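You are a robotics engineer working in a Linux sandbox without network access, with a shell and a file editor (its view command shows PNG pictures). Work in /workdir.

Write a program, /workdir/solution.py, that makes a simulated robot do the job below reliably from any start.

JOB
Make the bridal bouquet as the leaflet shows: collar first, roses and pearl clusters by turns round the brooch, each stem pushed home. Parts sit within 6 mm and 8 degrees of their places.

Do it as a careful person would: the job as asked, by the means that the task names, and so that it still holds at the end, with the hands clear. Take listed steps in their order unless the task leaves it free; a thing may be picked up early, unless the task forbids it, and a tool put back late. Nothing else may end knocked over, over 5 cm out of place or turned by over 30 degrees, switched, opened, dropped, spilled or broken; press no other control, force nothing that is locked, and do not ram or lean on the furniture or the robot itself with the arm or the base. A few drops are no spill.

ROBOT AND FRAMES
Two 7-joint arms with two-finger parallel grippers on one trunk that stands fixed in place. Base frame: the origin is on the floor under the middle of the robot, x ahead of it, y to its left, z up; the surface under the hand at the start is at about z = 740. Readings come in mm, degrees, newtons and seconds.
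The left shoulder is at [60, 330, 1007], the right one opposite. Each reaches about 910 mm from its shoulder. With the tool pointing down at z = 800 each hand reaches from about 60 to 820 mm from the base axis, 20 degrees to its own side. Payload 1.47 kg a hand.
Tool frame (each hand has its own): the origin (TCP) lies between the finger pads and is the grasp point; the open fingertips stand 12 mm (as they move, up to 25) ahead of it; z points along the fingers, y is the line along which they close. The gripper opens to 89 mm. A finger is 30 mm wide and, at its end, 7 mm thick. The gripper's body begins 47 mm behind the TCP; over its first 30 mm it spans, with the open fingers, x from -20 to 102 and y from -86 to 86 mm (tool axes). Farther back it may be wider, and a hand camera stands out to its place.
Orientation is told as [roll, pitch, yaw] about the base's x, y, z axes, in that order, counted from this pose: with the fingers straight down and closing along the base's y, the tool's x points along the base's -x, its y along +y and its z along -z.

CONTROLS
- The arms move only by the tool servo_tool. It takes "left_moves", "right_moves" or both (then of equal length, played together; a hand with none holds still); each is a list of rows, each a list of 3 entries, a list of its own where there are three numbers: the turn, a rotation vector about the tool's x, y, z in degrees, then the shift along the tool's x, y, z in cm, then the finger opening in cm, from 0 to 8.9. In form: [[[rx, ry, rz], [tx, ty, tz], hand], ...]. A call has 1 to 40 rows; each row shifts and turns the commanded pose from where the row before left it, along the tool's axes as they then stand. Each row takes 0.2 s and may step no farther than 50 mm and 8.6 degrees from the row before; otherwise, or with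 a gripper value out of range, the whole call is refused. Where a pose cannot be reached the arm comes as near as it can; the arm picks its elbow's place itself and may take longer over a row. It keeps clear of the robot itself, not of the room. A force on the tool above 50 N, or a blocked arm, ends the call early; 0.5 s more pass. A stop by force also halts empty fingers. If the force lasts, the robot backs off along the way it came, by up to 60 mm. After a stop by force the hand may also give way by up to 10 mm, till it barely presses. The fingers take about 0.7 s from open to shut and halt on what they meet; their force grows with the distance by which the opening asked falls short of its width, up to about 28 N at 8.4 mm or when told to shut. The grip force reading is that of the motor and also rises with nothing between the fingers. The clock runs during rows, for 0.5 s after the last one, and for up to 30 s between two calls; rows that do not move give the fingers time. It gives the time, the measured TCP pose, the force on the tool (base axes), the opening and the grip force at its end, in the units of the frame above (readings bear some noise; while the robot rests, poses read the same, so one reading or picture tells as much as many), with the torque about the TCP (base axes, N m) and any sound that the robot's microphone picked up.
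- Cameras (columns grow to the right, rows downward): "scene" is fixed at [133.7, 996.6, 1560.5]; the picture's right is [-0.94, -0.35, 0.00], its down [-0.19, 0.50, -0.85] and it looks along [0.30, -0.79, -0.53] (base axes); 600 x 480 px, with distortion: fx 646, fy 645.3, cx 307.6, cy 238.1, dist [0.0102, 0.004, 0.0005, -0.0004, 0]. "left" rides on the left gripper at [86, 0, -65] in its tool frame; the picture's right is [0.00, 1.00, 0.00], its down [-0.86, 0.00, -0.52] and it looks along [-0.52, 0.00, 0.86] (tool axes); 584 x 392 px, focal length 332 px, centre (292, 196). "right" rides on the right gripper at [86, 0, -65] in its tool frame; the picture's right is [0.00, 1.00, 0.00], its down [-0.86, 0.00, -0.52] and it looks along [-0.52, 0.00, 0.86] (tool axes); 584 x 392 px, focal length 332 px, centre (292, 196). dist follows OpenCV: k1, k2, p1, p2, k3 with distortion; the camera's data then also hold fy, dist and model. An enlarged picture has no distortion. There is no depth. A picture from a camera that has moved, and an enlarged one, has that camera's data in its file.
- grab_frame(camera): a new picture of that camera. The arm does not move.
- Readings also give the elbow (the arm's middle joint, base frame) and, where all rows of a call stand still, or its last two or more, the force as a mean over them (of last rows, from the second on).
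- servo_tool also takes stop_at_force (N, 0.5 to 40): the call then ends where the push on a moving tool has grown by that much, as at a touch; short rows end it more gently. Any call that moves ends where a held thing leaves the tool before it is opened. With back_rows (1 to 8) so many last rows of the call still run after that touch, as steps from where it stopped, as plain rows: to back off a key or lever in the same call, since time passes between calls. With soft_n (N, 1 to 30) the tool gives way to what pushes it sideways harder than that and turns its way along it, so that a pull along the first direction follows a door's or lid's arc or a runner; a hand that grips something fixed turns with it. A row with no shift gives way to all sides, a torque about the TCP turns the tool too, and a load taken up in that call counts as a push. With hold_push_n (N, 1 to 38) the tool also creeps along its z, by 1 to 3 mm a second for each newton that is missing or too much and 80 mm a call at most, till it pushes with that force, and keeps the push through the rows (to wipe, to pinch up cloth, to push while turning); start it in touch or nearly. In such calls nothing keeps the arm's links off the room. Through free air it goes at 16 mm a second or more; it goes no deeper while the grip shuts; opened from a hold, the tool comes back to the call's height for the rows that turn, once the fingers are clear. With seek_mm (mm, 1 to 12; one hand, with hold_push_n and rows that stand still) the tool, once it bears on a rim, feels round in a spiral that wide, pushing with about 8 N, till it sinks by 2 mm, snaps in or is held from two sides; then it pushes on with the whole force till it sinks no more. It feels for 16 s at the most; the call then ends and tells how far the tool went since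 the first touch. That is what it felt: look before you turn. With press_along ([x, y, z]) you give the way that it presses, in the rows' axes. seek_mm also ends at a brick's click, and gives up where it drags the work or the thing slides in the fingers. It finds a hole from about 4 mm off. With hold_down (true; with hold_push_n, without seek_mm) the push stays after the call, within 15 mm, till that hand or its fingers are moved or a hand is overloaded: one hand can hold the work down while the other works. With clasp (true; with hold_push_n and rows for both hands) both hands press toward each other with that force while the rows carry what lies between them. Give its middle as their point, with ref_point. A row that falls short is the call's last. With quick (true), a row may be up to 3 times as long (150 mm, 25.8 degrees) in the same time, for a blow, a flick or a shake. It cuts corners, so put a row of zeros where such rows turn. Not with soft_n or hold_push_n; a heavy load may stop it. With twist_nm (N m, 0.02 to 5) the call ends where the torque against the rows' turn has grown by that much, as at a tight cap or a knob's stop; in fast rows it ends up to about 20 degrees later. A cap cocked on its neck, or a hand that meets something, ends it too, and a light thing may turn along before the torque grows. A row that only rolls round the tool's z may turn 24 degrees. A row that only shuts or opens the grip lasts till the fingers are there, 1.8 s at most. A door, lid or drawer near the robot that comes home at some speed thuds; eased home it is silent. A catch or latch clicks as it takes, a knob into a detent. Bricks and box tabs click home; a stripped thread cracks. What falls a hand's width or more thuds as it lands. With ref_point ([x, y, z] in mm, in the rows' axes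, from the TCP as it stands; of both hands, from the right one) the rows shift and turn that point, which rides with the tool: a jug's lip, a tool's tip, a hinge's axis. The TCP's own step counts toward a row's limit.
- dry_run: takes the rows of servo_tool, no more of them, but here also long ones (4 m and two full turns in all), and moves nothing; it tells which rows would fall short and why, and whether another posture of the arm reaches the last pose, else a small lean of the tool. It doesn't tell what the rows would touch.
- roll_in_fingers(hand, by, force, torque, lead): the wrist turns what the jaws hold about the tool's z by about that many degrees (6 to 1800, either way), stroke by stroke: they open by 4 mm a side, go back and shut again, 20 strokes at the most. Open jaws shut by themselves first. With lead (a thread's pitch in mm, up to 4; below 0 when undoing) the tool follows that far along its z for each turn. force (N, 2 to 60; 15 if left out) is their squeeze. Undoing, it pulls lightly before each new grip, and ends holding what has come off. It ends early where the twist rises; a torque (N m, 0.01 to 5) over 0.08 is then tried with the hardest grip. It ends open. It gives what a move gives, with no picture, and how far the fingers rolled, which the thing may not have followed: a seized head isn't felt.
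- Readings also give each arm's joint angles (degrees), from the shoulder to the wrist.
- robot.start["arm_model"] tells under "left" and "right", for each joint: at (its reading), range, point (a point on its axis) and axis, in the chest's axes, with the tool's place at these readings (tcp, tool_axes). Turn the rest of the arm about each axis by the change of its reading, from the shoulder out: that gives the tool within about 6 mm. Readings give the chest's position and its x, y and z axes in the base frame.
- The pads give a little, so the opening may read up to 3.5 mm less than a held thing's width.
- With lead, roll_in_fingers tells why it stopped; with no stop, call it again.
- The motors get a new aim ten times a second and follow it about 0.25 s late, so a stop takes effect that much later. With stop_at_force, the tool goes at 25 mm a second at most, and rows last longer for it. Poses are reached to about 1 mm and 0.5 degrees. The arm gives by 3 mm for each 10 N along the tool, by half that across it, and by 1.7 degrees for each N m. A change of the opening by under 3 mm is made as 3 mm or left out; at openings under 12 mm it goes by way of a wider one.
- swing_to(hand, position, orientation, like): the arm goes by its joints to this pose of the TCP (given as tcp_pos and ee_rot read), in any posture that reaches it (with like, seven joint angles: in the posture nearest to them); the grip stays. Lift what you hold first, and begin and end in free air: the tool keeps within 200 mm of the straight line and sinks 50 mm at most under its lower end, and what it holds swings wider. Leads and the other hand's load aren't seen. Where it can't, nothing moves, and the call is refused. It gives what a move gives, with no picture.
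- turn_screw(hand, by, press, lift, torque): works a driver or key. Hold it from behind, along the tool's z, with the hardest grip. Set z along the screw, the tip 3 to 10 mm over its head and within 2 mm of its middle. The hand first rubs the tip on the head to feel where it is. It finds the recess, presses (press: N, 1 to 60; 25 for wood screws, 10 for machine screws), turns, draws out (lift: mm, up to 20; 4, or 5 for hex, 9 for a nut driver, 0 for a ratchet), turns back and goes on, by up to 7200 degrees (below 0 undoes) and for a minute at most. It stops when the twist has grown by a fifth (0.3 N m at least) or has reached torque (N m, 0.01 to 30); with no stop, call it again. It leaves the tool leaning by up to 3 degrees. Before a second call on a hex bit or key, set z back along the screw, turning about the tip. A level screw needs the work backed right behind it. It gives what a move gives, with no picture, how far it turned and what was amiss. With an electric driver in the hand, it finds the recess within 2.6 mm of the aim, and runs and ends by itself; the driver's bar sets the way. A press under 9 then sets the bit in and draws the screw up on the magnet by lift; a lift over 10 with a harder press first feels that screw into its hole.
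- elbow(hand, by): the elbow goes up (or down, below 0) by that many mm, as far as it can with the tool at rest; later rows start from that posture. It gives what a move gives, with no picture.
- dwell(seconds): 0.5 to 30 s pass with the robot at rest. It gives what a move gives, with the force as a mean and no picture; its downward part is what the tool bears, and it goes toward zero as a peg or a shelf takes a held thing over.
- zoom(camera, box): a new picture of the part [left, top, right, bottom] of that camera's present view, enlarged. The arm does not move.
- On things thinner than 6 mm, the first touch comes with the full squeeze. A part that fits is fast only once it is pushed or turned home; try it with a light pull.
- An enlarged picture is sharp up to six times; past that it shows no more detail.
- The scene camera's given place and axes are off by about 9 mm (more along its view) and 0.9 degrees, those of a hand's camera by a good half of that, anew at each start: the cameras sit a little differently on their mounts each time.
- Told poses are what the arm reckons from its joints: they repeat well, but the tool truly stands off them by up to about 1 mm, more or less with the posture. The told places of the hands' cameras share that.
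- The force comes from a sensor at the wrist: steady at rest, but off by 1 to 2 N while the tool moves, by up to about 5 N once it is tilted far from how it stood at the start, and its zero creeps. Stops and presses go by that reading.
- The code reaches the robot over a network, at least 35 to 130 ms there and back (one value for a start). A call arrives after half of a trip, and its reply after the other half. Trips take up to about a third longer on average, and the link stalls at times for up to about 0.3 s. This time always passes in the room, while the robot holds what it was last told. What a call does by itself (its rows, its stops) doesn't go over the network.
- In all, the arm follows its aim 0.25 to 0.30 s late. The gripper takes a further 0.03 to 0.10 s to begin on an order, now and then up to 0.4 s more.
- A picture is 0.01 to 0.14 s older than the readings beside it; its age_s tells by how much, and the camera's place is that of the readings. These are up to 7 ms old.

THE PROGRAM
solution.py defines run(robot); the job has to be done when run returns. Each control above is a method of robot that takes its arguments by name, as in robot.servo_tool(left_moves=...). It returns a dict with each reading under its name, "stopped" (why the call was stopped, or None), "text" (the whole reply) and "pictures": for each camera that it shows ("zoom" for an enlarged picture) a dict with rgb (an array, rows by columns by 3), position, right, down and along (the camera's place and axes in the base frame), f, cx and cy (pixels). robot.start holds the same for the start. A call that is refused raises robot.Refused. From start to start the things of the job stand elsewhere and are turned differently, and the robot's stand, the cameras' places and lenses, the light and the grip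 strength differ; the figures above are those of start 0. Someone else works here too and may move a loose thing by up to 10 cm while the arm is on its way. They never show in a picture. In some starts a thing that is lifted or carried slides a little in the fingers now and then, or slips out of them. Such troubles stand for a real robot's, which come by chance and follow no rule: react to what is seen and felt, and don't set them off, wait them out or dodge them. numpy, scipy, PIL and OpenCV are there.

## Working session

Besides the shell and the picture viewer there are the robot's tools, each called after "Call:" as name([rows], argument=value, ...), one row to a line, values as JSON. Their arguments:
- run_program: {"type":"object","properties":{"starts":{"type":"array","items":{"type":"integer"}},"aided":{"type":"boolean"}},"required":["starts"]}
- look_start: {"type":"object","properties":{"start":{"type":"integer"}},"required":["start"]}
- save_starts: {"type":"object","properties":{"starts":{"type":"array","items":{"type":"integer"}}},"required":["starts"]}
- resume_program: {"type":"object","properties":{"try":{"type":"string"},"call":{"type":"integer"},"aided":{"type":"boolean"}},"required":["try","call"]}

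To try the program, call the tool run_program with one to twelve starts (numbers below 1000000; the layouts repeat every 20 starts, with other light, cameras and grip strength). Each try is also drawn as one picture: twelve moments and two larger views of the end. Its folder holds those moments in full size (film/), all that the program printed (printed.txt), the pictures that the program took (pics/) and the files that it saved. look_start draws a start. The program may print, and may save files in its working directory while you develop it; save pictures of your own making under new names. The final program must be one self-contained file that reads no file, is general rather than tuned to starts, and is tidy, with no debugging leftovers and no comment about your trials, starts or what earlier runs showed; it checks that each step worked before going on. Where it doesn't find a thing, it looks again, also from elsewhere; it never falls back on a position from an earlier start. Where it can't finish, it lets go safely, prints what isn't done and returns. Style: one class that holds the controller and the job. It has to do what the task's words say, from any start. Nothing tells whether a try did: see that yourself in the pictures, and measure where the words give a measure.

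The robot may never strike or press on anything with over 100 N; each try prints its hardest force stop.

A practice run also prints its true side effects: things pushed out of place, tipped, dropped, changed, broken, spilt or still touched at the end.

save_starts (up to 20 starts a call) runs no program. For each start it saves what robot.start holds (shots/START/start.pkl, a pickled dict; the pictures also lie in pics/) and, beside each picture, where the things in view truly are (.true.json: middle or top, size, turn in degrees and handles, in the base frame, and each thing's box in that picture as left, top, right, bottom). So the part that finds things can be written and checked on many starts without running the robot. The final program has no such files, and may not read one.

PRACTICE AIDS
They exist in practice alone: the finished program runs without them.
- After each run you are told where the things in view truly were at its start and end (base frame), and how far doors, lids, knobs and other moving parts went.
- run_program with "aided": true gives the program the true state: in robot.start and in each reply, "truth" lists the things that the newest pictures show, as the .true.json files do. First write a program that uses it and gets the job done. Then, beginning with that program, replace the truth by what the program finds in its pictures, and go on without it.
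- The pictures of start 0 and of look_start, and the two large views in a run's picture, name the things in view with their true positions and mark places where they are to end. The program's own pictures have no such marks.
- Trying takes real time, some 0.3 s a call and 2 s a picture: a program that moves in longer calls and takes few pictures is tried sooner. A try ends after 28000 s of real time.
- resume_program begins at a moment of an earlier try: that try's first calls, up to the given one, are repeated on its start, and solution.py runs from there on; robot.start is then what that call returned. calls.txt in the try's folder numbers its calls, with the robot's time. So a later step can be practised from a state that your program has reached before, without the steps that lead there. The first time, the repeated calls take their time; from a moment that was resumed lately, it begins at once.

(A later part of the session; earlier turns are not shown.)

Call:
run_program(starts=[1000,1021,1042,1063,1084,1105,1126,1147,1168,1189])

```text
start 1000: the program ran to its end; ended at 638 s after 455 calls; force stops 0; side effects: none; picture: runs/033_start1000/film.png
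truly, at the start (base frame, mm): bouquet holder middle [565.0, -83.0, 799.0], turned -168.0 degrees; pearl collar middle [513.0, -366.0, 761.0], turned 55.0 degrees; satin rose middle [494.0, 230.0, 788.0], turned -90.0 degrees; pearl cluster middle [419.0, 165.0, 791.0], turned -90.0 degrees; satin rose middle [533.0, 64.0, 766.0], turned -42.0 degrees; pearl cluster middle [494.0, 166.0, 791.0], turned -90.0 degrees; satin rose middle [419.0, 99.0, 788.0], turned -90.0 degrees; pearl cluster middle [419.0, 231.0, 791.0], turned -90.0 degrees; diamond brooch middle [572.0, 164.0, 797.0], turned -90.0 degrees; stem stand middle [495.0, 165.0, 753.0], turned -90.0 degrees; collar stand middle [568.0, -367.0, 745.0], turned -110.0 degrees; bouquet leaflet middle [778.0, 141.0, 873.0], turned -98.0 degrees
truly, at the end (base frame, mm): bouquet holder middle [565.0, -83.0, 799.0], turned -168.0 degrees; pearl collar middle [565.0, -82.0, 839.0], turned -45.0 degrees; satin rose middle [531.0, -90.0, 867.0], turned -6.0 degrees; pearl cluster middle [554.0, -118.0, 870.0], turned -40.0 degrees; satin rose middle [577.0, -49.0, 867.0], turned 173.0 degrees; pearl cluster middle [540.0, -56.0, 870.0], turned 1.0 degrees; satin rose middle [589.0, -108.0, 867.0], turned 103.0 degrees; pearl cluster middle [601.0, -74.0, 870.0], turned 121.0 degrees; diamond brooch middle [568.0, -82.0, 889.0], turned 150.0 degrees; stem stand middle [494.0, 165.0, 753.0], turned -90.0 degrees; collar stand middle [568.0, -367.0, 745.0], turned -110.0 degrees
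Setback with the collar: it slipped out of the fingers.
The bouquet is made.

start 1021: the program ran to its end; ended at 419 s after 311 calls; force stops 0; side effects: none; picture: runs/033_start1021/film.png
truly, at the start (base frame, mm): bouquet holder middle [514.0, -160.0, 799.0], turned -37.0 degrees; pearl collar middle [524.0, -471.0, 758.0], turned 26.0 degrees; satin rose middle [444.0, 129.0, 788.0], turned -90.0 degrees; pearl cluster middle [369.0, 65.0, 791.0], turned -90.0 degrees; satin rose middle [444.0, -1.0, 788.0], turned -90.0 degrees; pearl cluster middle [444.0, 66.0, 791.0], turned -90.0 degrees; satin rose middle [370.0, -1.0, 788.0], turned -90.0 degrees; pearl cluster middle [369.0, 130.0, 791.0], turned -90.0 degrees; diamond brooch middle [522.0, 64.0, 797.0], turned -90.0 degrees; stem stand middle [445.0, 65.0, 753.0], turned -90.0 degrees
truly, at the end (base frame, mm): bouquet holder middle [514.0, -160.0, 799.0], turned -37.0 degrees; pearl collar middle [514.0, -160.0, 839.0], turned -125.0 degrees; satin rose middle [546.0, -146.0, 867.0], turned -51.0 degrees; pearl cluster middle [518.0, -124.0, 870.0], turned -39.0 degrees; satin rose middle [485.0, -139.0, 867.0], turned 148.0 degrees; pearl cluster middle [543.0, -182.0, 870.0], turned 120.0 degrees; satin rose middle [510.0, -195.0, 867.0], turned 48.0 degrees; pearl cluster middle [480.0, -174.0, 870.0], turned -170.0 degrees; diamond brooch middle [516.0, -161.0, 889.0], turned -74.0 degrees; collar stand middle [512.0, -373.0, 745.0], turned -65.0 degrees; stem stand middle [445.0, 65.0, 753.0], turned -90.0 degrees
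The bouquet is made.

start 1042: the program ran to its end; ended at 511 s after 367 calls; force stops 0; side effects: none; picture: runs/033_start1042/film.png
truly, at the start (base frame, mm): bouquet holder middle [509.0, -137.0, 799.0], turned 169.0 degrees; pearl collar middle [410.0, -468.0, 761.0], turned 110.0 degrees; satin rose middle [434.0, 141.0, 788.0], turned -79.0 degrees; pearl cluster middle [373.0, 62.0, 791.0], turned -79.0 degrees; satin rose middle [458.0, 13.0, 788.0], turned -79.0 degrees; pearl cluster middle [446.0, 77.0, 791.0], turned -79.0 degrees; satin rose middle [386.0, -2.0, 788.0], turned -79.0 degrees; pearl cluster middle [360.0, 127.0, 791.0], turned -79.0 degrees; diamond brooch middle [523.0, 90.0, 797.0], turned -79.0 degrees; stem stand middle [447.0, 77.0, 753.0], turned -79.0 degrees; bouquet leaflet middle [763.0, 108.0, 873.0], turned -104.0 degrees; collar stand middle [453.0, -399.0, 745.0], turned -92.0 degrees
truly, at the end (base frame, mm): bouquet holder middle [510.0, -137.0, 799.0], turned 169.0 degrees; pearl collar middle [510.0, -137.0, 839.0], turned -180.0 degrees; satin rose middle [475.0, -130.0, 867.0], turned -176.0 degrees; pearl cluster middle [497.0, -102.0, 870.0], turned 158.0 degrees; satin rose middle [532.0, -110.0, 867.0], turned -23.0 degrees; pearl cluster middle [486.0, -165.0, 870.0], turned 55.0 degrees; satin rose middle [521.0, -169.0, 868.0], turned 89.0 degrees; pearl cluster middle [546.0, -143.0, 870.0], turned 65.0 degrees; diamond brooch middle [510.0, -135.0, 890.0], turned 161.0 degrees; stem stand middle [447.0, 77.0, 753.0], turned -79.0 degrees; bouquet leaflet middle [763.0, 108.0, 873.0], turned -104.0 degrees; collar stand middle [453.0, -399.0, 745.0], turned -92.0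 degrees
Setback with the collar: it slipped out of the fingers.
Setback with the rose: the views of the held rose do not agree.
The bouquet is made.

start 1063: the program ran to its end; ended at 528 s after 381 calls; force stops 0; side effects: none; picture: runs/033_start1063/film.png
truly, at the start (base frame, mm): bouquet holder middle [527.0, -262.0, 799.0], turned -131.0 degrees; pearl collar middle [425.0, -515.0, 761.0], turned 164.0 degrees; satin rose middle [493.0, 31.0, 788.0], turned -122.0 degrees; pearl cluster middle [396.0, 16.0, 791.0], turned -122.0 degrees; satin rose middle [425.0, -79.0, 788.0], turned -122.0 degrees; pearl cluster middle [459.0, -23.0, 791.0], turned -122.0 degrees; satin rose middle [361.0, -41.0, 788.0], turned -122.0 degrees; pearl cluster middle [430.0, 71.0, 791.0], turned -122.0 degrees; diamond brooch middle [525.0, -66.0, 797.0], turned -122.0 degrees; collar stand middle [459.0, -493.0, 745.0], turned -89.0 degrees; stem stand middle [460.0, -24.0, 753.0], turned -122.0 degrees
truly, at the end (base frame, mm): bouquet holder middle [527.0, -262.0, 799.0], turned -131.0 degrees; pearl collar middle [528.0, -262.0, 839.0], turned 84.0 degrees; satin rose middle [493.0, -256.0, 867.0], turned 142.0 degrees; pearl cluster middle [503.0, -290.0, 870.0], turned -14.0 degrees; satin rose middle [539.0, -295.0, 867.0], turned -98.0 degrees; pearl cluster middle [515.0, -227.0, 870.0], turned 148.0 degrees; satin rose middle [550.0, -236.0, 867.0], turned -59.0 degrees; pearl cluster middle [563.0, -268.0, 870.0], turned 12.0 degrees; diamond brooch middle [530.0, -262.0, 889.0], turned 123.0 degrees; stem stand middle [460.0, -24.0, 753.0], turned -122.0 degrees; bouquet leaflet middle [794.0, 39.0, 873.0], turned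 -109.0 degrees
Setback with the collar: the collar did not come down on its ledge.
Setback with the collar: it slipped out of the fingers.
The bouquet is made.

start 1084: the program ran to its end; ended at 443 s after 336 calls; force stops 0; side effects: none; picture: runs/033_start1084/film.png
truly, at the start (base frame, mm): bouquet holder middle [418.0, -116.0, 799.0], turned -66.0 degrees; pearl collar middle [438.0, -403.0, 761.0], turned -178.0 degrees; satin rose middle [396.0, 152.0, 788.0], turned -91.0 degrees; pearl cluster middle [320.0, 87.0, 791.0], turned -91.0 degrees; satin rose middle [395.0, 22.0, 788.0], turned -91.0 degrees; pearl cluster middle [395.0, 87.0, 791.0], turned -91.0 degrees; satin rose middle [320.0, 22.0, 788.0], turned -91.0 degrees; pearl cluster middle [321.0, 153.0, 791.0], turned -91.0 degrees; diamond brooch middle [473.0, 85.0, 797.0], turned -91.0 degrees; stem stand middle [397.0, 87.0, 753.0], turned -91.0 degrees; bouquet leaflet middle [704.0, 105.0, 873.0], turned -98.0 degrees; collar stand middle [458.0, -347.0, 745.0], turned -102.0 degrees
truly, at the end (base frame, mm): bouquet holder middle [418.0, -116.0, 799.0], turned -66.0 degrees; pearl collar middle [419.0, -114.0, 839.0], turned 95.0 degrees; satin rose middle [383.0, -111.0, 867.0], turned 166.0 degrees; pearl cluster middle [403.0, -81.0, 870.0], turned -71.0 degrees; satin rose middle [432.0, -147.0, 868.0], turned 88.0 degrees; pearl cluster middle [455.0, -119.0, 870.0], turned 53.0 degrees; satin rose middle [439.0, -87.0, 867.0], turned -27.0 degrees; pearl cluster middle [397.0, -145.0, 870.0], turned 121.0 degrees; diamond brooch middle [421.0, -115.0, 889.0], turned -78.0 degrees; bouquet leaflet middle [704.0, 105.0, 873.0], turned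 -98.0 degrees; collar stand middle [458.0, -347.0, 745.0], turned -102.0 degrees; stem stand middle [396.0, 87.0, 753.0], turned -91.0 degrees
Setback with the rose: the views of the held rose do not agree.
The bouquet is made.

start 1105: the program ran to its end; ended at 459 s after 327 calls; force stops 0; side effects: none; picture: runs/033_start1105/film.png
truly, at the start (base frame, mm): bouquet holder middle [493.0, -194.0, 799.0], turned 83.0 degrees; pearl collar middle [547.0, -477.0, 761.0], turned 131.0 degrees; satin rose middle [494.0, 79.0, 788.0], turned -90.0 degrees; pearl cluster middle [419.0, 15.0, 791.0], turned -90.0 degrees; satin rose middle [494.0, -51.0, 788.0], turned -90.0 degrees; pearl cluster middle [494.0, 16.0, 791.0], turned -90.0 degrees; satin rose middle [420.0, -51.0, 788.0], turned -90.0 degrees; pearl cluster middle [419.0, 80.0, 791.0], turned -90.0 degrees; diamond brooch middle [572.0, 14.0, 797.0], turned -90.0 degrees; stem stand middle [495.0, 15.0, 753.0], turned -90.0 degrees; collar stand middle [513.0, -504.0, 745.0], turned -98.0 degrees
truly, at the end (base frame, mm): bouquet holder middle [494.0, -194.0, 799.0], turned 83.0 degrees; pearl collar middle [494.0, -193.0, 839.0], turned 56.0 degrees; satin rose middle [461.0, -207.0, 867.0], turned -174.0 degrees; pearl cluster middle [464.0, -171.0, 870.0], turned -145.0 degrees; satin rose middle [521.0, -215.0, 867.0], turned 94.0 degrees; pearl cluster middle [489.0, -230.0, 870.0], turned 139.0 degrees; satin rose middle [498.0, -159.0, 867.0], turned -172.0 degrees; pearl cluster middle [528.0, -180.0, 870.0], turned 62.0 degrees; diamond brooch middle [492.0, -195.0, 890.0], turned -109.0 degrees; stem stand middle [495.0, 15.0, 753.0], turned -90.0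 degrees
The bouquet is made.

start 1126: the program ran to its end; ended at 475 s after 326 calls; force stops 0; side effects: none; picture: runs/033_start1126/film.png
truly, at the start (base frame, mm): bouquet holder middle [598.0, -107.0, 799.0], turned -114.0 degrees; pearl collar middle [489.0, -367.0, 761.0], turned 171.0 degrees; satin rose middle [571.0, 196.0, 788.0], turned -97.0 degrees; pearl cluster middle [489.0, 139.0, 791.0], turned -97.0 degrees; satin rose middle [556.0, 66.0, 788.0], turned -97.0 degrees; pearl cluster middle [564.0, 132.0, 791.0], turned -97.0 degrees; satin rose middle [482.0, 74.0, 788.0], turned -97.0 degrees; pearl cluster middle [497.0, 205.0, 791.0], turned -97.0 degrees; diamond brooch middle [641.0, 121.0, 797.0], turned -97.0 degrees; stem stand middle [565.0, 131.0, 753.0], turned -97.0 degrees; collar stand middle [542.0, -310.0, 745.0], turned -108.0 degrees
truly, at the end (base frame, mm): bouquet holder middle [598.0, -107.0, 799.0], turned -114.0 degrees; pearl collar middle [598.0, -106.0, 839.0], turned 52.0 degrees; satin rose middle [613.0, -76.0, 867.0], turned 166.0 degrees; pearl cluster middle [583.0, -141.0, 870.0], turned -69.0 degrees; satin rose middle [619.0, -136.0, 867.0], turned 80.0 degrees; pearl cluster middle [577.0, -78.0, 870.0], turned 144.0 degrees; satin rose middle [564.0, -111.0, 867.0], turned -30.0 degrees; pearl cluster middle [635.0, -103.0, 870.0], turned 153.0 degrees; diamond brooch middle [601.0, -108.0, 889.0], turned 156.0 degrees; collar stand middle [542.0, -310.0, 745.0], turned -108.0 degrees; stem stand middle [565.0, 131.0, 753.0], turned -96.0 degrees
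The bouquet is made.

start 1147: the program ran to its end; ended at 546 s after 392 calls; force stops 0; side effects: none; picture: runs/033_start1147/film.png
truly, at the start (base frame, mm): bouquet holder middle [490.0, -205.0, 799.0], turned 88.0 degrees; pearl collar middle [460.0, -385.0, 761.0], turned 174.0 degrees; satin rose middle [494.0, 130.0, 788.0], turned -90.0 degrees; pearl cluster middle [421.0, 64.0, 791.0], turned -90.0 degrees; satin rose middle [494.0, 0.0, 788.0], turned -90.0 degrees; pearl cluster middle [494.0, 66.0, 791.0], turned -90.0 degrees; satin rose middle [444.0, -35.0, 767.0], turned -3.0 degrees; pearl cluster middle [419.0, 131.0, 791.0], turned -90.0 degrees; diamond brooch middle [572.0, 64.0, 797.0], turned -90.0 degrees; stem stand middle [495.0, 65.0, 753.0], turned -90.0 degrees; collar stand middle [471.0, -413.0, 745.0], turned -106.0 degrees
truly, at the end (base frame, mm): bouquet holder middle [490.0, -205.0, 799.0], turned 88.0 degrees; pearl collar middle [490.0, -204.0, 839.0], turned 84.0 degrees; satin rose middle [460.0, -221.0, 867.0], turned 153.0 degrees; pearl cluster middle [489.0, -242.0, 870.0], turned 160.0 degrees; satin rose middle [520.0, -223.0, 867.0], turned 93.0 degrees; pearl cluster middle [459.0, -185.0, 870.0], turned -165.0 degrees; satin rose middle [492.0, -170.0, 867.0], turned 161.0 degrees; pearl cluster middle [523.0, -187.0, 870.0], turned 94.0 degrees; diamond brooch middle [493.0, -204.0, 889.0], turned -105.0 degrees; stem stand middle [495.0, 65.0, 753.0], turned -90.0 degrees
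The bouquet is made.

start 1168: the program ran to its end; ended at 463 s after 324 calls; force stops 0; side effects: none; picture: runs/033_start1168/film.png
truly, at the start (base frame, mm): bouquet holder middle [529.0, -215.0, 799.0], turned -104.0 degrees; pearl collar middle [537.0, -473.0, 761.0], turned 125.0 degrees; satin rose middle [544.0, 129.0, 788.0], turned -90.0 degrees; pearl cluster middle [469.0, 65.0, 791.0], turned -90.0 degrees; satin rose middle [544.0, -1.0, 788.0], turned -90.0 degrees; pearl cluster middle [544.0, 66.0, 791.0], turned -90.0 degrees; satin rose middle [470.0, -1.0, 788.0], turned -90.0 degrees; pearl cluster middle [469.0, 130.0, 791.0], turned -90.0 degrees; diamond brooch middle [622.0, 64.0, 797.0], turned -90.0 degrees; stem stand middle [545.0, 65.0, 753.0], turned -90.0 degrees; collar stand middle [587.0, -402.0, 745.0], turned -108.0 degrees
truly, at the end (base frame, mm): bouquet holder middle [530.0, -215.0, 799.0], turned -104.0 degrees; pearl collar middle [530.0, -216.0, 839.0], turned 11.0 degrees; satin rose middle [563.0, -206.0, 868.0], turned -74.0 degrees; pearl cluster middle [556.0, -241.0, 870.0], turned -152.0 degrees; satin rose middle [504.0, -191.0, 867.0], turned -31.0 degrees; pearl cluster middle [538.0, -179.0, 870.0], turned -96.0 degrees; satin rose middle [521.0, -249.0, 868.0], turned 51.0 degrees; pearl cluster middle [494.0, -226.0, 870.0], turned 66.0 degrees; diamond brooch middle [531.0, -215.0, 890.0], turned -75.0 degrees; stem stand middle [545.0, 65.0, 753.0], turned -90.0 degrees; collar stand middle [588.0, -401.0, 745.0], turned -108.0 degrees
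The bouquet is made.

start 1189: the program ran to its end; ended at 425 s after 340 calls; force stops 0; side effects: none; picture: runs/033_start1189/film.png
truly, at the start (base frame, mm): bouquet holder middle [375.0, -50.0, 799.0], turned -4.0 degrees; pearl collar middle [319.0, -260.0, 761.0], turned 56.0 degrees; satin rose middle [425.0, 242.0, 788.0], turned -109.0 degrees; pearl cluster middle [333.0, 205.0, 791.0], turned -109.0 degrees; satin rose middle [384.0, 120.0, 788.0], turned -109.0 degrees; pearl cluster middle [405.0, 182.0, 791.0], turned -109.0 degrees; satin rose middle [312.0, 144.0, 788.0], turned -109.0 degrees; pearl cluster middle [355.0, 268.0, 791.0], turned -109.0 degrees; diamond brooch middle [478.0, 156.0, 797.0], turned -109.0 degrees; stem stand middle [406.0, 181.0, 753.0], turned -109.0 degrees; bouquet leaflet middle [691.0, 189.0, 873.0], turned -88.0 degrees; collar stand middle [363.0, -270.0, 745.0], turned -69.0 degrees
truly, at the end (base frame, mm): bouquet holder middle [375.0, -50.0, 799.0], turned -4.0 degrees; pearl collar middle [376.0, -49.0, 839.0], turned -78.0 degrees; satin rose middle [356.0, -79.0, 867.0], turned 136.0 degrees; pearl cluster middle [391.0, -83.0, 870.0], turned 58.0 degrees; satin rose middle [410.0, -53.0, 867.0], turned 127.0 degrees; pearl cluster middle [396.0, -19.0, 870.0], turned -94.0 degrees; satin rose middle [360.0, -18.0, 867.0], turned 164.0 degrees; pearl cluster middle [338.0, -46.0, 870.0], turned 168.0 degrees; diamond brooch middle [377.0, -49.0, 889.0], turned 102.0 degrees; collar stand middle [363.0, -270.0, 745.0], turned -69.0 degrees; stem stand middle [406.0, 181.0, 753.0], turned -109.0 degrees; bouquet leaflet middle [691.0, 189.0, 873.0], turned -88.0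 degrees
The bouquet is made.
```

```bash
cd /workdir && ls runs/033_start1000 && cat runs/033_start1000/printed.txt | head -5; ls pics | grep -i leaf; ls runs/033_start1000/pics | tail -8; python3 - <<'EOF'
import cv2,glob,numpy as np
ims=[]
for r in sorted(glob.glob('/workdir/runs/033_*')):
    f=sorted(glob.glob(r+'/pics/*.png'))
    ims.append(cv2.resize(cv2.imread(f[-2]),(350,235)))
ims+= [ims[0]*0]*2
cv2.imwrite('/workdir/pics/ends.png',np.vstack([np.hstack(ims[i:i+4]) for i in range(0,12,4)]))
EOF
```

```text
calls.txt
film
film.png
pics
printed.txt
solution.py
Setback with the collar: it slipped out of the fingers.
The bouquet is made.
487_zoom.json
487_zoom.png
496_zoom.json
496_zoom.png
499_zoom.json
499_zoom.png
502_right.json
502_right.png
```

View /workdir/pics/ends.png

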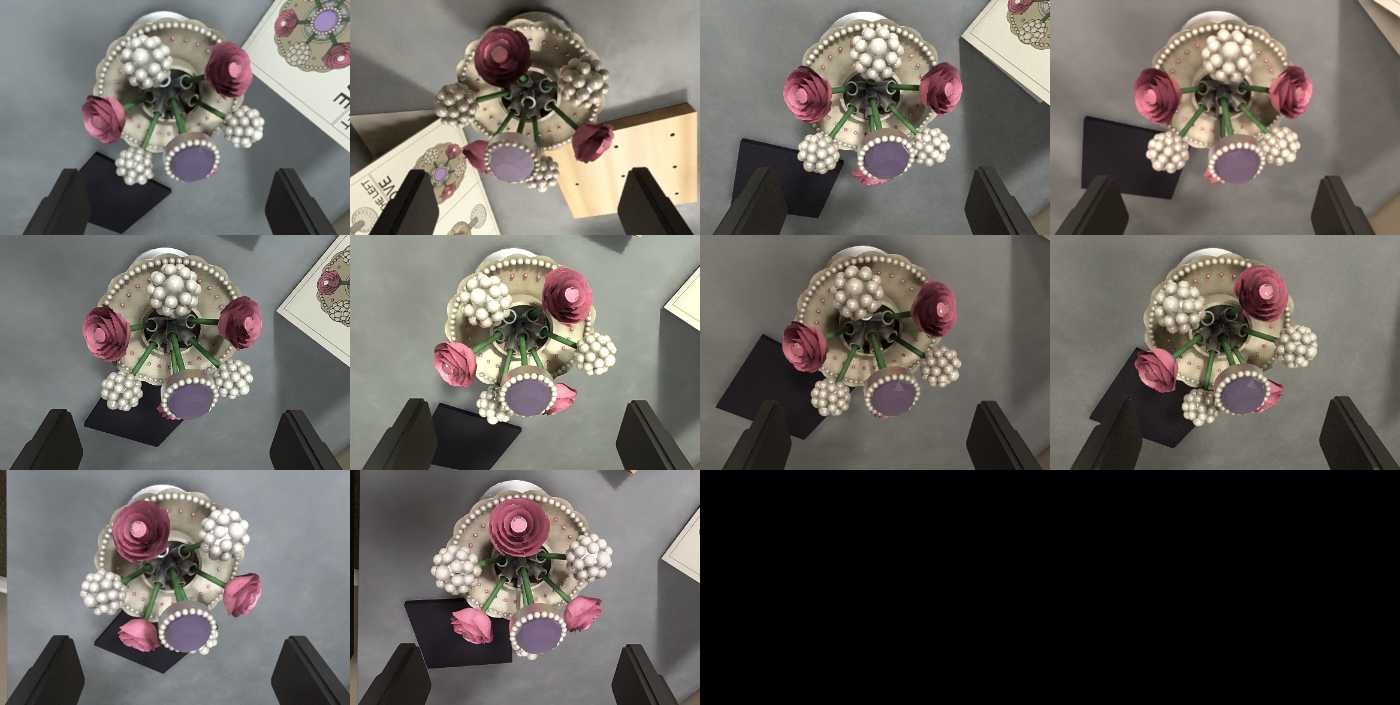

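```bash
cd /workdir && ls runs/001*/pics runs/002*/pics 2>/dev/null | grep png | head -30; ls pics | head -40 | tr '\n' ' '
```

```text
000_left.png
000_right.png
000_scene.png
001_zoom.png
002_zoom.png
003_zoom.png
004_zoom.png
005_zoom.png
007_right.png
008_zoom.png
012_right.png
013_zoom.png
015_right.png
016_zoom.png
021_right.png
022_zoom.png
026_left.png
027_zoom.png
a.png b.png b1_174.png b2_234.png b3_174.png b3_234.png b4_174.png b5_294.png ends.png m.png m007_0.png m007_1.png m2.png o0.png o1.png o3.png o5.png scenes0.png scenes12.png scenes18.png scenes6.png t.png t30.png t33.png t34.png t35.png 
```

```bash
cd /workdir && python3 - <<'EOF'
import cv2,glob,numpy as np
fs=sorted(glob.glob('/workdir/runs/001*/pics/00[1-5]_zoom.png'))[:2]
ims=[cv2.imread(f) for f in fs]; print([i.shape for i in ims])
cv2.imwrite('/workdir/pics/t.png',np.hstack(ims))
EOF
```

```text
[]Traceback (most recent call last):
  File "<stdin>", line 4, in <module>
    return _nx.concatenate(arrs, 1, dtype=dtype, casting=casting)
           ~~~~~~~~~~~~~~~^^^^^^^^^^^^^^^^^^^^^^^^^^^^^^^^^^^^^^^
ValueError: need at least one array to concatenate
```

View /workdir/pics/t.png

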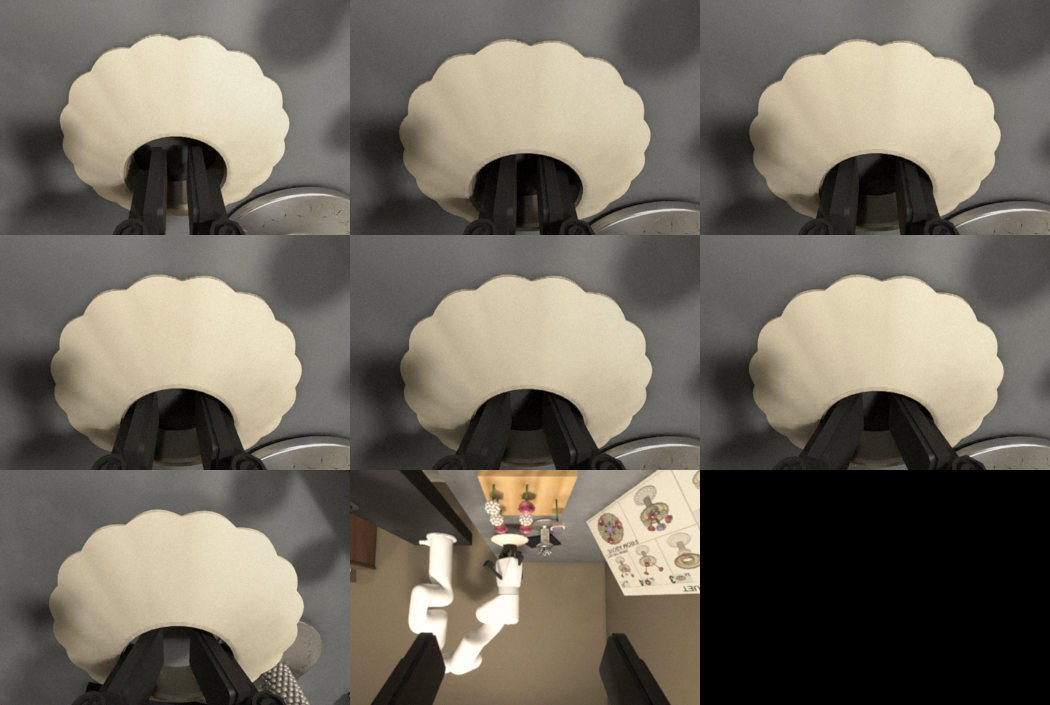

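```bash
cd /workdir && python3 - <<'EOF'
import cv2,glob,numpy as np
fs=sorted(glob.glob('/workdir/runs/002*/pics/00[1-8]_zoom.png'))[:2]
print(fs); ims=[cv2.imread(f) for f in fs]; print([i.shape for i in ims])
h=max(i.shape[0] for i in ims)
cv2.imwrite('/workdir/pics/leaf.png',np.hstack([cv2.resize(i,(int(i.shape[1]*h/i.shape[0]),h)) for i in ims]))
EOF
```

```text
['/workdir/runs/002_start4/pics/001_zoom.png', '/workdir/runs/002_start4/pics/002_zoom.png']
[(479, 600, 3), (479, 600, 3)]
```

View /workdir/pics/leaf.png

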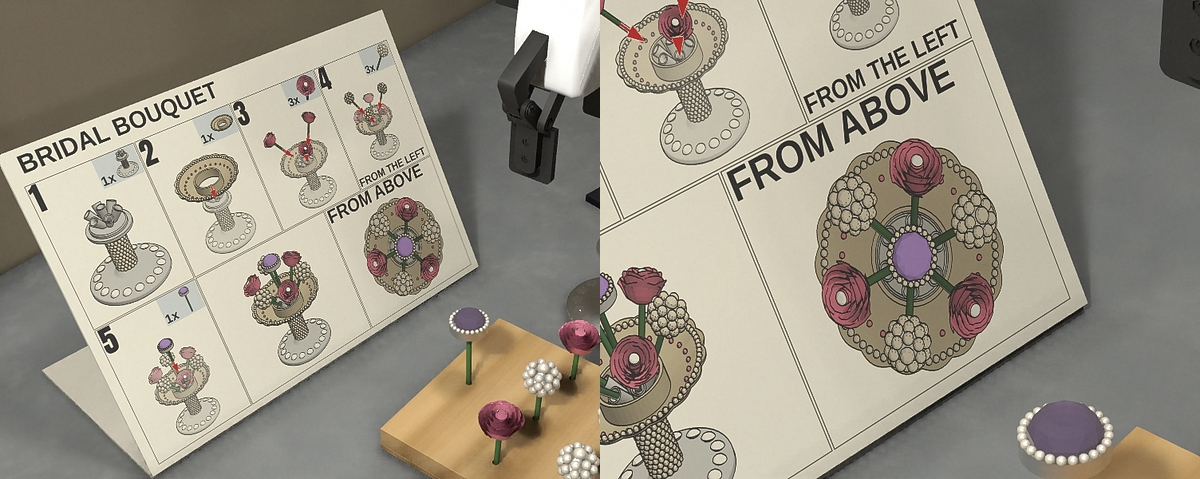

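Call:
run_program(starts=[1210,1231,1252,1273,1294,1315,1336,1357,1378,1399])

```text
start 1210: the program ran to its end; ended at 419 s after 333 calls; force stops 0; side effects: none; picture: runs/034_start1210/film.png
truly, at the start (base frame, mm): bouquet holder middle [473.0, -84.0, 799.0], turned -143.0 degrees; pearl collar middle [421.0, -395.0, 761.0], turned 94.0 degrees; satin rose middle [445.0, 193.0, 788.0], turned -89.0 degrees; pearl cluster middle [371.0, 127.0, 791.0], turned -89.0 degrees; satin rose middle [447.0, 63.0, 788.0], turned -89.0 degrees; pearl cluster middle [445.0, 129.0, 791.0], turned -89.0 degrees; satin rose middle [373.0, 62.0, 788.0], turned -89.0 degrees; pearl cluster middle [369.0, 193.0, 791.0], turned -89.0 degrees; diamond brooch middle [524.0, 129.0, 797.0], turned -89.0 degrees; stem stand middle [447.0, 129.0, 753.0], turned -89.0 degrees; collar stand middle [441.0, -327.0, 745.0], turned -98.0 degrees; bouquet leaflet middle [776.0, 197.0, 873.0], turned -82.0 degrees
truly, at the end (base frame, mm): bouquet holder middle [474.0, -84.0, 799.0], turned -142.0 degrees; pearl collar middle [474.0, -83.0, 839.0], turned -11.0 degrees; satin rose middle [501.0, -63.0, 867.0], turned -49.0 degrees; pearl cluster middle [468.0, -48.0, 870.0], turned -77.0 degrees; satin rose middle [478.0, -119.0, 867.0], turned 57.0 degrees; pearl cluster middle [508.0, -99.0, 870.0], turned 152.0 degrees; satin rose middle [441.0, -71.0, 867.0], turned -172.0 degrees; pearl cluster middle [444.0, -107.0, 870.0], turned -177.0 degrees; diamond brooch middle [471.0, -85.0, 889.0], turned -62.0 degrees; collar stand middle [441.0, -327.0, 745.0], turned -98.0 degrees
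Setback with the pearl cluster: the pearl cluster slid in the fingers.
The bouquet is made.

start 1231: the program ran to its end; ended at 551 s after 410 calls; force stops 0; side effects: none; picture: runs/034_start1231/film.png
truly, at the start (base frame, mm): bouquet holder middle [466.0, -107.0, 799.0], turned -170.0 degrees; pearl collar middle [377.0, -384.0, 759.0], turned -40.0 degrees; satin rose middle [396.0, 213.0, 788.0], turned -90.0 degrees; pearl cluster middle [321.0, 149.0, 791.0], turned -90.0 degrees; satin rose middle [396.0, 83.0, 788.0], turned -90.0 degrees; pearl cluster middle [396.0, 149.0, 791.0], turned -90.0 degrees; satin rose middle [322.0, 82.0, 788.0], turned -90.0 degrees; pearl cluster middle [320.0, 214.0, 791.0], turned -90.0 degrees; diamond brooch middle [474.0, 148.0, 797.0], turned -90.0 degrees; stem stand middle [397.0, 148.0, 753.0], turned -90.0 degrees; collar stand middle [411.0, -299.0, 745.0], turned -104.0 degrees; bouquet leaflet middle [739.0, 235.0, 873.0], turned -87.0 degrees
truly, at the end (base frame, mm): bouquet holder middle [467.0, -107.0, 799.0], turned -170.0 degrees; pearl collar middle [467.0, -106.0, 839.0], turned -72.0 degrees; satin rose middle [501.0, -101.0, 867.0], turned -38.0 degrees; pearl cluster middle [491.0, -135.0, 870.0], turned -148.0 degrees; satin rose middle [444.0, -80.0, 868.0], turned -23.0 degrees; pearl cluster middle [479.0, -72.0, 870.0], turned -110.0 degrees; satin rose middle [455.0, -140.0, 867.0], turned 5.0 degrees; pearl cluster middle [431.0, -113.0, 870.0], turned -151.0 degrees; diamond brooch middle [465.0, -107.0, 890.0], turned 105.0 degrees; collar stand middle [411.0, -300.0, 745.0], turned -104.0 degrees; bouquet leaflet middle [739.0, 235.0, 873.0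], turned -87.0 degrees; stem stand middle [397.0, 148.0, 753.0], turned -90.0 degrees
Setback with the collar: it slipped out of the fingers.
Setback with the collar: it slipped out of the fingers.
The bouquet is made.

start 1252: the program ran to its end; ended at 463 s after 336 calls; force stops 0; side effects: none; picture: runs/034_start1252/film.png
truly, at the start (base frame, mm): bouquet holder middle [460.0, -78.0, 799.0], turned 60.0 degrees; pearl collar middle [421.0, -306.0, 761.0], turned -161.0 degrees; satin rose middle [394.0, 180.0, 788.0], turned -90.0 degrees; pearl cluster middle [319.0, 116.0, 791.0], turned -90.0 degrees; satin rose middle [394.0, 50.0, 788.0], turned -90.0 degrees; pearl cluster middle [394.0, 115.0, 791.0], turned -90.0 degrees; satin rose middle [302.0, 7.0, 751.0], turned -65.0 degrees; pearl cluster middle [319.0, 181.0, 791.0], turned -90.0 degrees; diamond brooch middle [472.0, 114.0, 797.0], turned -90.0 degrees; stem stand middle [395.0, 115.0, 753.0], turned -90.0 degrees; bouquet leaflet middle [709.0, 106.0, 873.0], turned -104.0 degrees; collar stand middle [450.0, -381.0, 745.0], turned -114.0 degrees
truly, at the end (base frame, mm): bouquet holder middle [460.0, -78.0, 799.0], turned 60.0 degrees; pearl collar middle [461.0, -77.0, 839.0], turned 80.0 degrees; satin rose middle [478.0, -47.0, 867.0], turned -20.0 degrees; pearl cluster middle [442.0, -110.0, 870.0], turned 136.0 degrees; satin rose middle [478.0, -108.0, 867.0], turned -107.0 degrees; pearl cluster middle [442.0, -46.0, 870.0], turned -81.0 degrees; satin rose middle [425.0, -77.0, 868.0], turned -59.0 degrees; pearl cluster middle [497.0, -78.0, 870.0], turned 38.0 degrees; diamond brooch middle [461.0, -77.0, 890.0], turned 150.0 degrees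; collar stand middle [450.0, -381.0, 745.0], turned -114.0 degrees; bouquet leaflet middle [709.0, 106.0, 873.0], turned -104.0 degrees
The bouquet is made.

start 1273: the program ran to its end; ended at 446 s after 325 calls; force stops 0; side effects: none; picture: runs/034_start1273/film.png
truly, at the start (base frame, mm): bouquet holder middle [384.0, -161.0, 799.0], turned -146.0 degrees; pearl collar middle [374.0, -497.0, 759.0], turned 16.0 degrees; satin rose middle [394.0, 129.0, 788.0], turned -90.0 degrees; pearl cluster middle [319.0, 65.0, 791.0], turned -90.0 degrees; satin rose middle [394.0, -1.0, 788.0], turned -90.0 degrees; pearl cluster middle [394.0, 65.0, 791.0], turned -90.0 degrees; satin rose middle [320.0, -1.0, 788.0], turned -90.0 degrees; pearl cluster middle [319.0, 130.0, 791.0], turned -90.0 degrees; diamond brooch middle [472.0, 64.0, 797.0], turned -90.0 degrees; collar stand middle [428.0, -411.0, 745.0], turned -96.0 degrees; stem stand middle [395.0, 65.0, 753.0], turned -90.0 degrees; bouquet leaflet middle [720.0, 145.0, 873.0], turned -96.0 degrees
truly, at the end (base frame, mm): bouquet holder middle [384.0, -161.0, 799.0], turned -146.0 degrees; pearl collar middle [384.0, -161.0, 839.0], turned -73.0 degrees; satin rose middle [355.0, -181.0, 868.0], turned 152.0 degrees; pearl cluster middle [414.0, -140.0, 870.0], turned -90.0 degrees; satin rose middle [381.0, -126.0, 868.0], turned -22.0 degrees; pearl cluster middle [387.0, -198.0, 870.0], turned 101.0 degrees; satin rose middle [415.0, -177.0, 867.0], turned 106.0 degrees; pearl cluster middle [351.0, -145.0, 870.0], turned 142.0 degrees; diamond brooch middle [386.0, -161.0, 889.0], turned 120.0 degrees; collar stand middle [428.0, -411.0, 745.0], turned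 -96.0 degrees; stem stand middle [395.0, 65.0, 753.0], turned -90.0 degrees
The bouquet is made.

start 1294: the program ran to its end; ended at 610 s after 417 calls; force stops 0; side effects: none; picture: runs/034_start1294/film.png
truly, at the start (base frame, mm): bouquet holder middle [531.0, -232.0, 799.0], turned 28.0 degrees; pearl collar middle [407.0, -495.0, 761.0], turned -176.0 degrees; satin rose middle [444.0, 80.0, 788.0], turned -90.0 degrees; pearl cluster middle [369.0, 16.0, 791.0], turned -90.0 degrees; satin rose middle [477.0, -88.0, 765.0], turned 63.0 degrees; pearl cluster middle [444.0, 15.0, 791.0], turned -90.0 degrees; satin rose middle [369.0, -51.0, 788.0], turned -90.0 degrees; pearl cluster middle [369.0, 81.0, 791.0], turned -90.0 degrees; diamond brooch middle [522.0, 14.0, 797.0], turned -90.0 degrees; stem stand middle [445.0, 15.0, 753.0], turned -90.0 degrees; collar stand middle [445.0, -438.0, 745.0], turned -119.0 degrees; bouquet leaflet middle [785.0, 54.0, 873.0], turned -110.0 degrees
truly, at the end (base frame, mm): bouquet holder middle [532.0, -232.0, 799.0], turned 29.0 degrees; pearl collar middle [531.0, -232.0, 839.0], turned 80.0 degrees; satin rose middle [563.0, -216.0, 867.0], turned -51.0 degrees; pearl cluster middle [532.0, -195.0, 870.0], turned -39.0 degrees; satin rose middle [531.0, -267.0, 868.0], turned 63.0 degrees; pearl cluster middle [563.0, -251.0, 870.0], turned -22.0 degrees; satin rose middle [502.0, -214.0, 867.0], turned -88.0 degrees; pearl cluster middle [500.0, -251.0, 870.0], turned -176.0 degrees; diamond brooch middle [534.0, -233.0, 889.0], turned -44.0 degrees; stem stand middle [445.0, 15.0, 753.0], turned -90.0 degrees; bouquet leaflet middle [785.0, 54.0, 873.0], turned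 -110.0 degrees; collar stand middle [445.0, -438.0, 745.0], turned -119.0 degrees
Setback with the rose: the rose slid in the fingers.
The bouquet is made.

start 1315: the program ran to its end; ended at 575 s after 424 calls; force stops 0; side effects: none; picture: runs/034_start1315/film.png
truly, at the start (base frame, mm): bouquet holder middle [476.0, -131.0, 799.0], turned -56.0 degrees; pearl collar middle [361.0, -371.0, 761.0], turned -180.0 degrees; satin rose middle [394.0, 230.0, 788.0], turned -90.0 degrees; pearl cluster middle [319.0, 164.0, 791.0], turned -90.0 degrees; satin rose middle [420.0, 42.0, 751.0], turned -54.0 degrees; pearl cluster middle [394.0, 165.0, 791.0], turned -90.0 degrees; satin rose middle [319.0, 99.0, 788.0], turned -90.0 degrees; pearl cluster middle [319.0, 231.0, 791.0], turned -90.0 degrees; diamond brooch middle [472.0, 164.0, 797.0], turned -90.0 degrees; stem stand middle [395.0, 165.0, 753.0], turned -90.0 degrees; collar stand middle [362.0, -327.0, 745.0], turned -90.0 degrees; bouquet leaflet middle [727.0, 115.0, 873.0], turned -77.0 degrees
truly, at the end (base frame, mm): bouquet holder middle [476.0, -131.0, 799.0], turned -56.0 degrees; pearl collar middle [477.0, -131.0, 839.0], turned 61.0 degrees; satin rose middle [441.0, -134.0, 867.0], turned 143.0 degrees; pearl cluster middle [460.0, -165.0, 870.0], turned 112.0 degrees; satin rose middle [492.0, -100.0, 867.0], turned -121.0 degrees; pearl cluster middle [455.0, -101.0, 870.0], turned 175.0 degrees; satin rose middle [496.0, -160.0, 867.0], turned 85.0 degrees; pearl cluster middle [512.0, -129.0, 870.0], turned -120.0 degrees; diamond brooch middle [477.0, -131.0, 890.0], turned -104.0 degrees; collar stand middle [362.0, -327.0, 745.0], turned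 -90.0 degrees; bouquet leaflet middle [727.0, 115.0, 873.0], turned -77.0 degrees; stem stand middle [395.0, 165.0, 753.0], turned -90.0 degrees
Setback with the rose: the rose did not go home in its socket.
The bouquet is made.

start 1336: the program ran to its end; ended at 460 s after 358 calls; force stops 0; side effects: none; picture: runs/034_start1336/film.png
truly, at the start (base frame, mm): bouquet holder middle [570.0, -154.0, 799.0], turned 88.0 degrees; pearl collar middle [590.0, -512.0, 758.0], turned -5.0 degrees; satin rose middle [543.0, 138.0, 788.0], turned -88.0 degrees; pearl cluster middle [470.0, 71.0, 791.0], turned -88.0 degrees; satin rose middle [547.0, 9.0, 788.0], turned -88.0 degrees; pearl cluster middle [545.0, 74.0, 791.0], turned -88.0 degrees; satin rose middle [457.0, -88.0, 751.0], turned -99.0 degrees; pearl cluster middle [468.0, 137.0, 791.0], turned -88.0 degrees; diamond brooch middle [623.0, 76.0, 797.0], turned -88.0 degrees; stem stand middle [546.0, 74.0, 753.0], turned -88.0 degrees; collar stand middle [574.0, -419.0, 745.0], turned -78.0 degrees
truly, at the end (base frame, mm): bouquet holder middle [570.0, -154.0, 799.0], turned 88.0 degrees; pearl collar middle [571.0, -154.0, 839.0], turned -155.0 degrees; satin rose middle [539.0, -171.0, 867.0], turned 169.0 degrees; pearl cluster middle [569.0, -191.0, 870.0], turned 161.0 degrees; satin rose middle [571.0, -119.0, 867.0], turned -40.0 degrees; pearl cluster middle [539.0, -134.0, 870.0], turned -139.0 degrees; satin rose middle [600.0, -172.0, 867.0], turned 149.0 degrees; pearl cluster middle [602.0, -136.0, 870.0], turned -53.0 degrees; diamond brooch middle [572.0, -154.0, 890.0], turned -88.0 degrees; collar stand middle [574.0, -419.0, 745.0], turned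 -78.0 degrees; stem stand middle [546.0, 74.0, 753.0], turned -88.0 degrees
Setback with the pearl cluster: no way leads to the pose that is needed.
The bouquet is made.

start 1357: the program ran to its end; ended at 478 s after 344 calls; force stops 0; side effects: none; picture: runs/034_start1357/film.png
truly, at the start (base frame, mm): bouquet holder middle [522.0, -45.0, 799.0], turned 154.0 degrees; pearl collar middle [503.0, -290.0, 761.0], turned -137.0 degrees; satin rose middle [499.0, 221.0, 788.0], turned -93.0 degrees; pearl cluster middle [421.0, 162.0, 791.0], turned -93.0 degrees; satin rose middle [492.0, 92.0, 788.0], turned -93.0 degrees; pearl cluster middle [496.0, 158.0, 791.0], turned -93.0 degrees; satin rose middle [419.0, 95.0, 788.0], turned -93.0 degrees; pearl cluster middle [424.0, 227.0, 791.0], turned -93.0 degrees; diamond brooch middle [574.0, 152.0, 797.0], turned -93.0 degrees; stem stand middle [497.0, 157.0, 753.0], turned -93.0 degrees; collar stand middle [557.0, -305.0, 745.0], turned -114.0 degrees; bouquet leaflet middle [820.0, 171.0, 873.0], turned -89.0 degrees
truly, at the end (base frame, mm): bouquet holder middle [522.0, -45.0, 799.0], turned 154.0 degrees; pearl collar middle [523.0, -45.0, 839.0], turned 120.0 degrees; satin rose middle [551.0, -25.0, 868.0], turned -56.0 degrees; pearl cluster middle [555.0, -61.0, 870.0], turned 26.0 degrees; satin rose middle [524.0, -80.0, 867.0], turned 92.0 degrees; pearl cluster middle [519.0, -8.0, 870.0], turned -111.0 degrees; satin rose middle [491.0, -30.0, 867.0], turned -53.0 degrees; pearl cluster middle [492.0, -66.0, 870.0], turned -73.0 degrees; diamond brooch middle [524.0, -44.0, 889.0], turned -79.0 degrees; collar stand middle [557.0, -305.0, 745.0],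 turned -114.0 degrees; stem stand middle [497.0, 157.0, 753.0], turned -93.0 degrees
Setback with the rose: the views of the held rose do not agree.
Setback with the rose: the views of the held rose do not agree.
The bouquet is made.

start 1378: the program ran to its end; ended at 407 s after 312 calls; force stops 0; side effects: none; picture: runs/034_start1378/film.png
truly, at the start (base frame, mm): bouquet holder middle [487.0, -56.0, 799.0], turned -93.0 degrees; pearl collar middle [517.0, -313.0, 761.0], turned -70.0 degrees; satin rose middle [491.0, 248.0, 788.0], turned -83.0 degrees; pearl cluster middle [424.0, 175.0, 791.0], turned -83.0 degrees; satin rose middle [506.0, 119.0, 788.0], turned -83.0 degrees; pearl cluster middle [498.0, 184.0, 791.0], turned -83.0 degrees; satin rose middle [433.0, 109.0, 788.0], turned -83.0 degrees; pearl cluster middle [416.0, 240.0, 791.0], turned -83.0 degrees; diamond brooch middle [576.0, 192.0, 797.0], turned -83.0 degrees; stem stand middle [499.0, 184.0, 753.0], turned -83.0 degrees; collar stand middle [544.0, -240.0, 745.0], turned -101.0 degrees
truly, at the end (base frame, mm): bouquet holder middle [487.0, -56.0, 799.0], turned -93.0 degrees; pearl collar middle [488.0, -57.0, 839.0], turned -174.0 degrees; satin rose middle [518.0, -40.0, 867.0], turned -73.0 degrees; pearl cluster middle [489.0, -19.0, 870.0], turned -40.0 degrees; satin rose middle [486.0, -91.0, 867.0], turned 54.0 degrees; pearl cluster middle [518.0, -76.0, 870.0], turned 170.0 degrees; satin rose middle [458.0, -37.0, 867.0], turned 165.0 degrees; pearl cluster middle [454.0, -72.0, 870.0], turned -117.0 degrees; diamond brooch middle [490.0, -55.0, 889.0], turned -175.0 degrees; collar stand middle [544.0, -240.0, 745.0],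 turned -101.0 degrees; stem stand middle [499.0, 183.0, 753.0], turned -83.0 degrees
The bouquet is made.

start 1399: the program ran to its end; ended at 449 s after 324 calls; force stops 0; side effects: none; picture: runs/034_start1399/film.png
truly, at the start (base frame, mm): bouquet holder middle [500.0, -133.0, 799.0], turned 68.0 degrees; pearl collar middle [503.0, -381.0, 761.0], turned -20.0 degrees; satin rose middle [494.0, 229.0, 788.0], turned -90.0 degrees; pearl cluster middle [419.0, 165.0, 791.0], turned -90.0 degrees; satin rose middle [494.0, 99.0, 788.0], turned -90.0 degrees; pearl cluster middle [494.0, 166.0, 791.0], turned -90.0 degrees; satin rose middle [420.0, 99.0, 788.0], turned -90.0 degrees; pearl cluster middle [419.0, 230.0, 791.0], turned -90.0 degrees; diamond brooch middle [572.0, 164.0, 797.0], turned -90.0 degrees; stem stand middle [495.0, 165.0, 753.0], turned -90.0 degrees; collar stand middle [553.0, -307.0, 745.0], turned -88.0 degrees
truly, at the end (base frame, mm): bouquet holder middle [500.0, -133.0, 799.0], turned 68.0 degrees; pearl collar middle [500.0, -132.0, 839.0], turned -109.0 degrees; satin rose middle [465.0, -138.0, 867.0], turned 14.0 degrees; pearl cluster middle [477.0, -104.0, 870.0], turned -170.0 degrees; satin rose middle [521.0, -160.0, 868.0], turned 105.0 degrees; pearl cluster middle [486.0, -167.0, 870.0], turned -67.0 degrees; satin rose middle [513.0, -100.0, 867.0], turned -27.0 degrees; pearl cluster middle [536.0, -127.0, 870.0], turned -167.0 degrees; diamond brooch middle [501.0, -132.0, 890.0], turned 164.0 degrees; collar stand middle [553.0, -307.0, 745.0], turned -88.0 degrees; stem stand middle [495.0, 165.0, 753.0], turned -90.0 degrees
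The bouquet is made.
```

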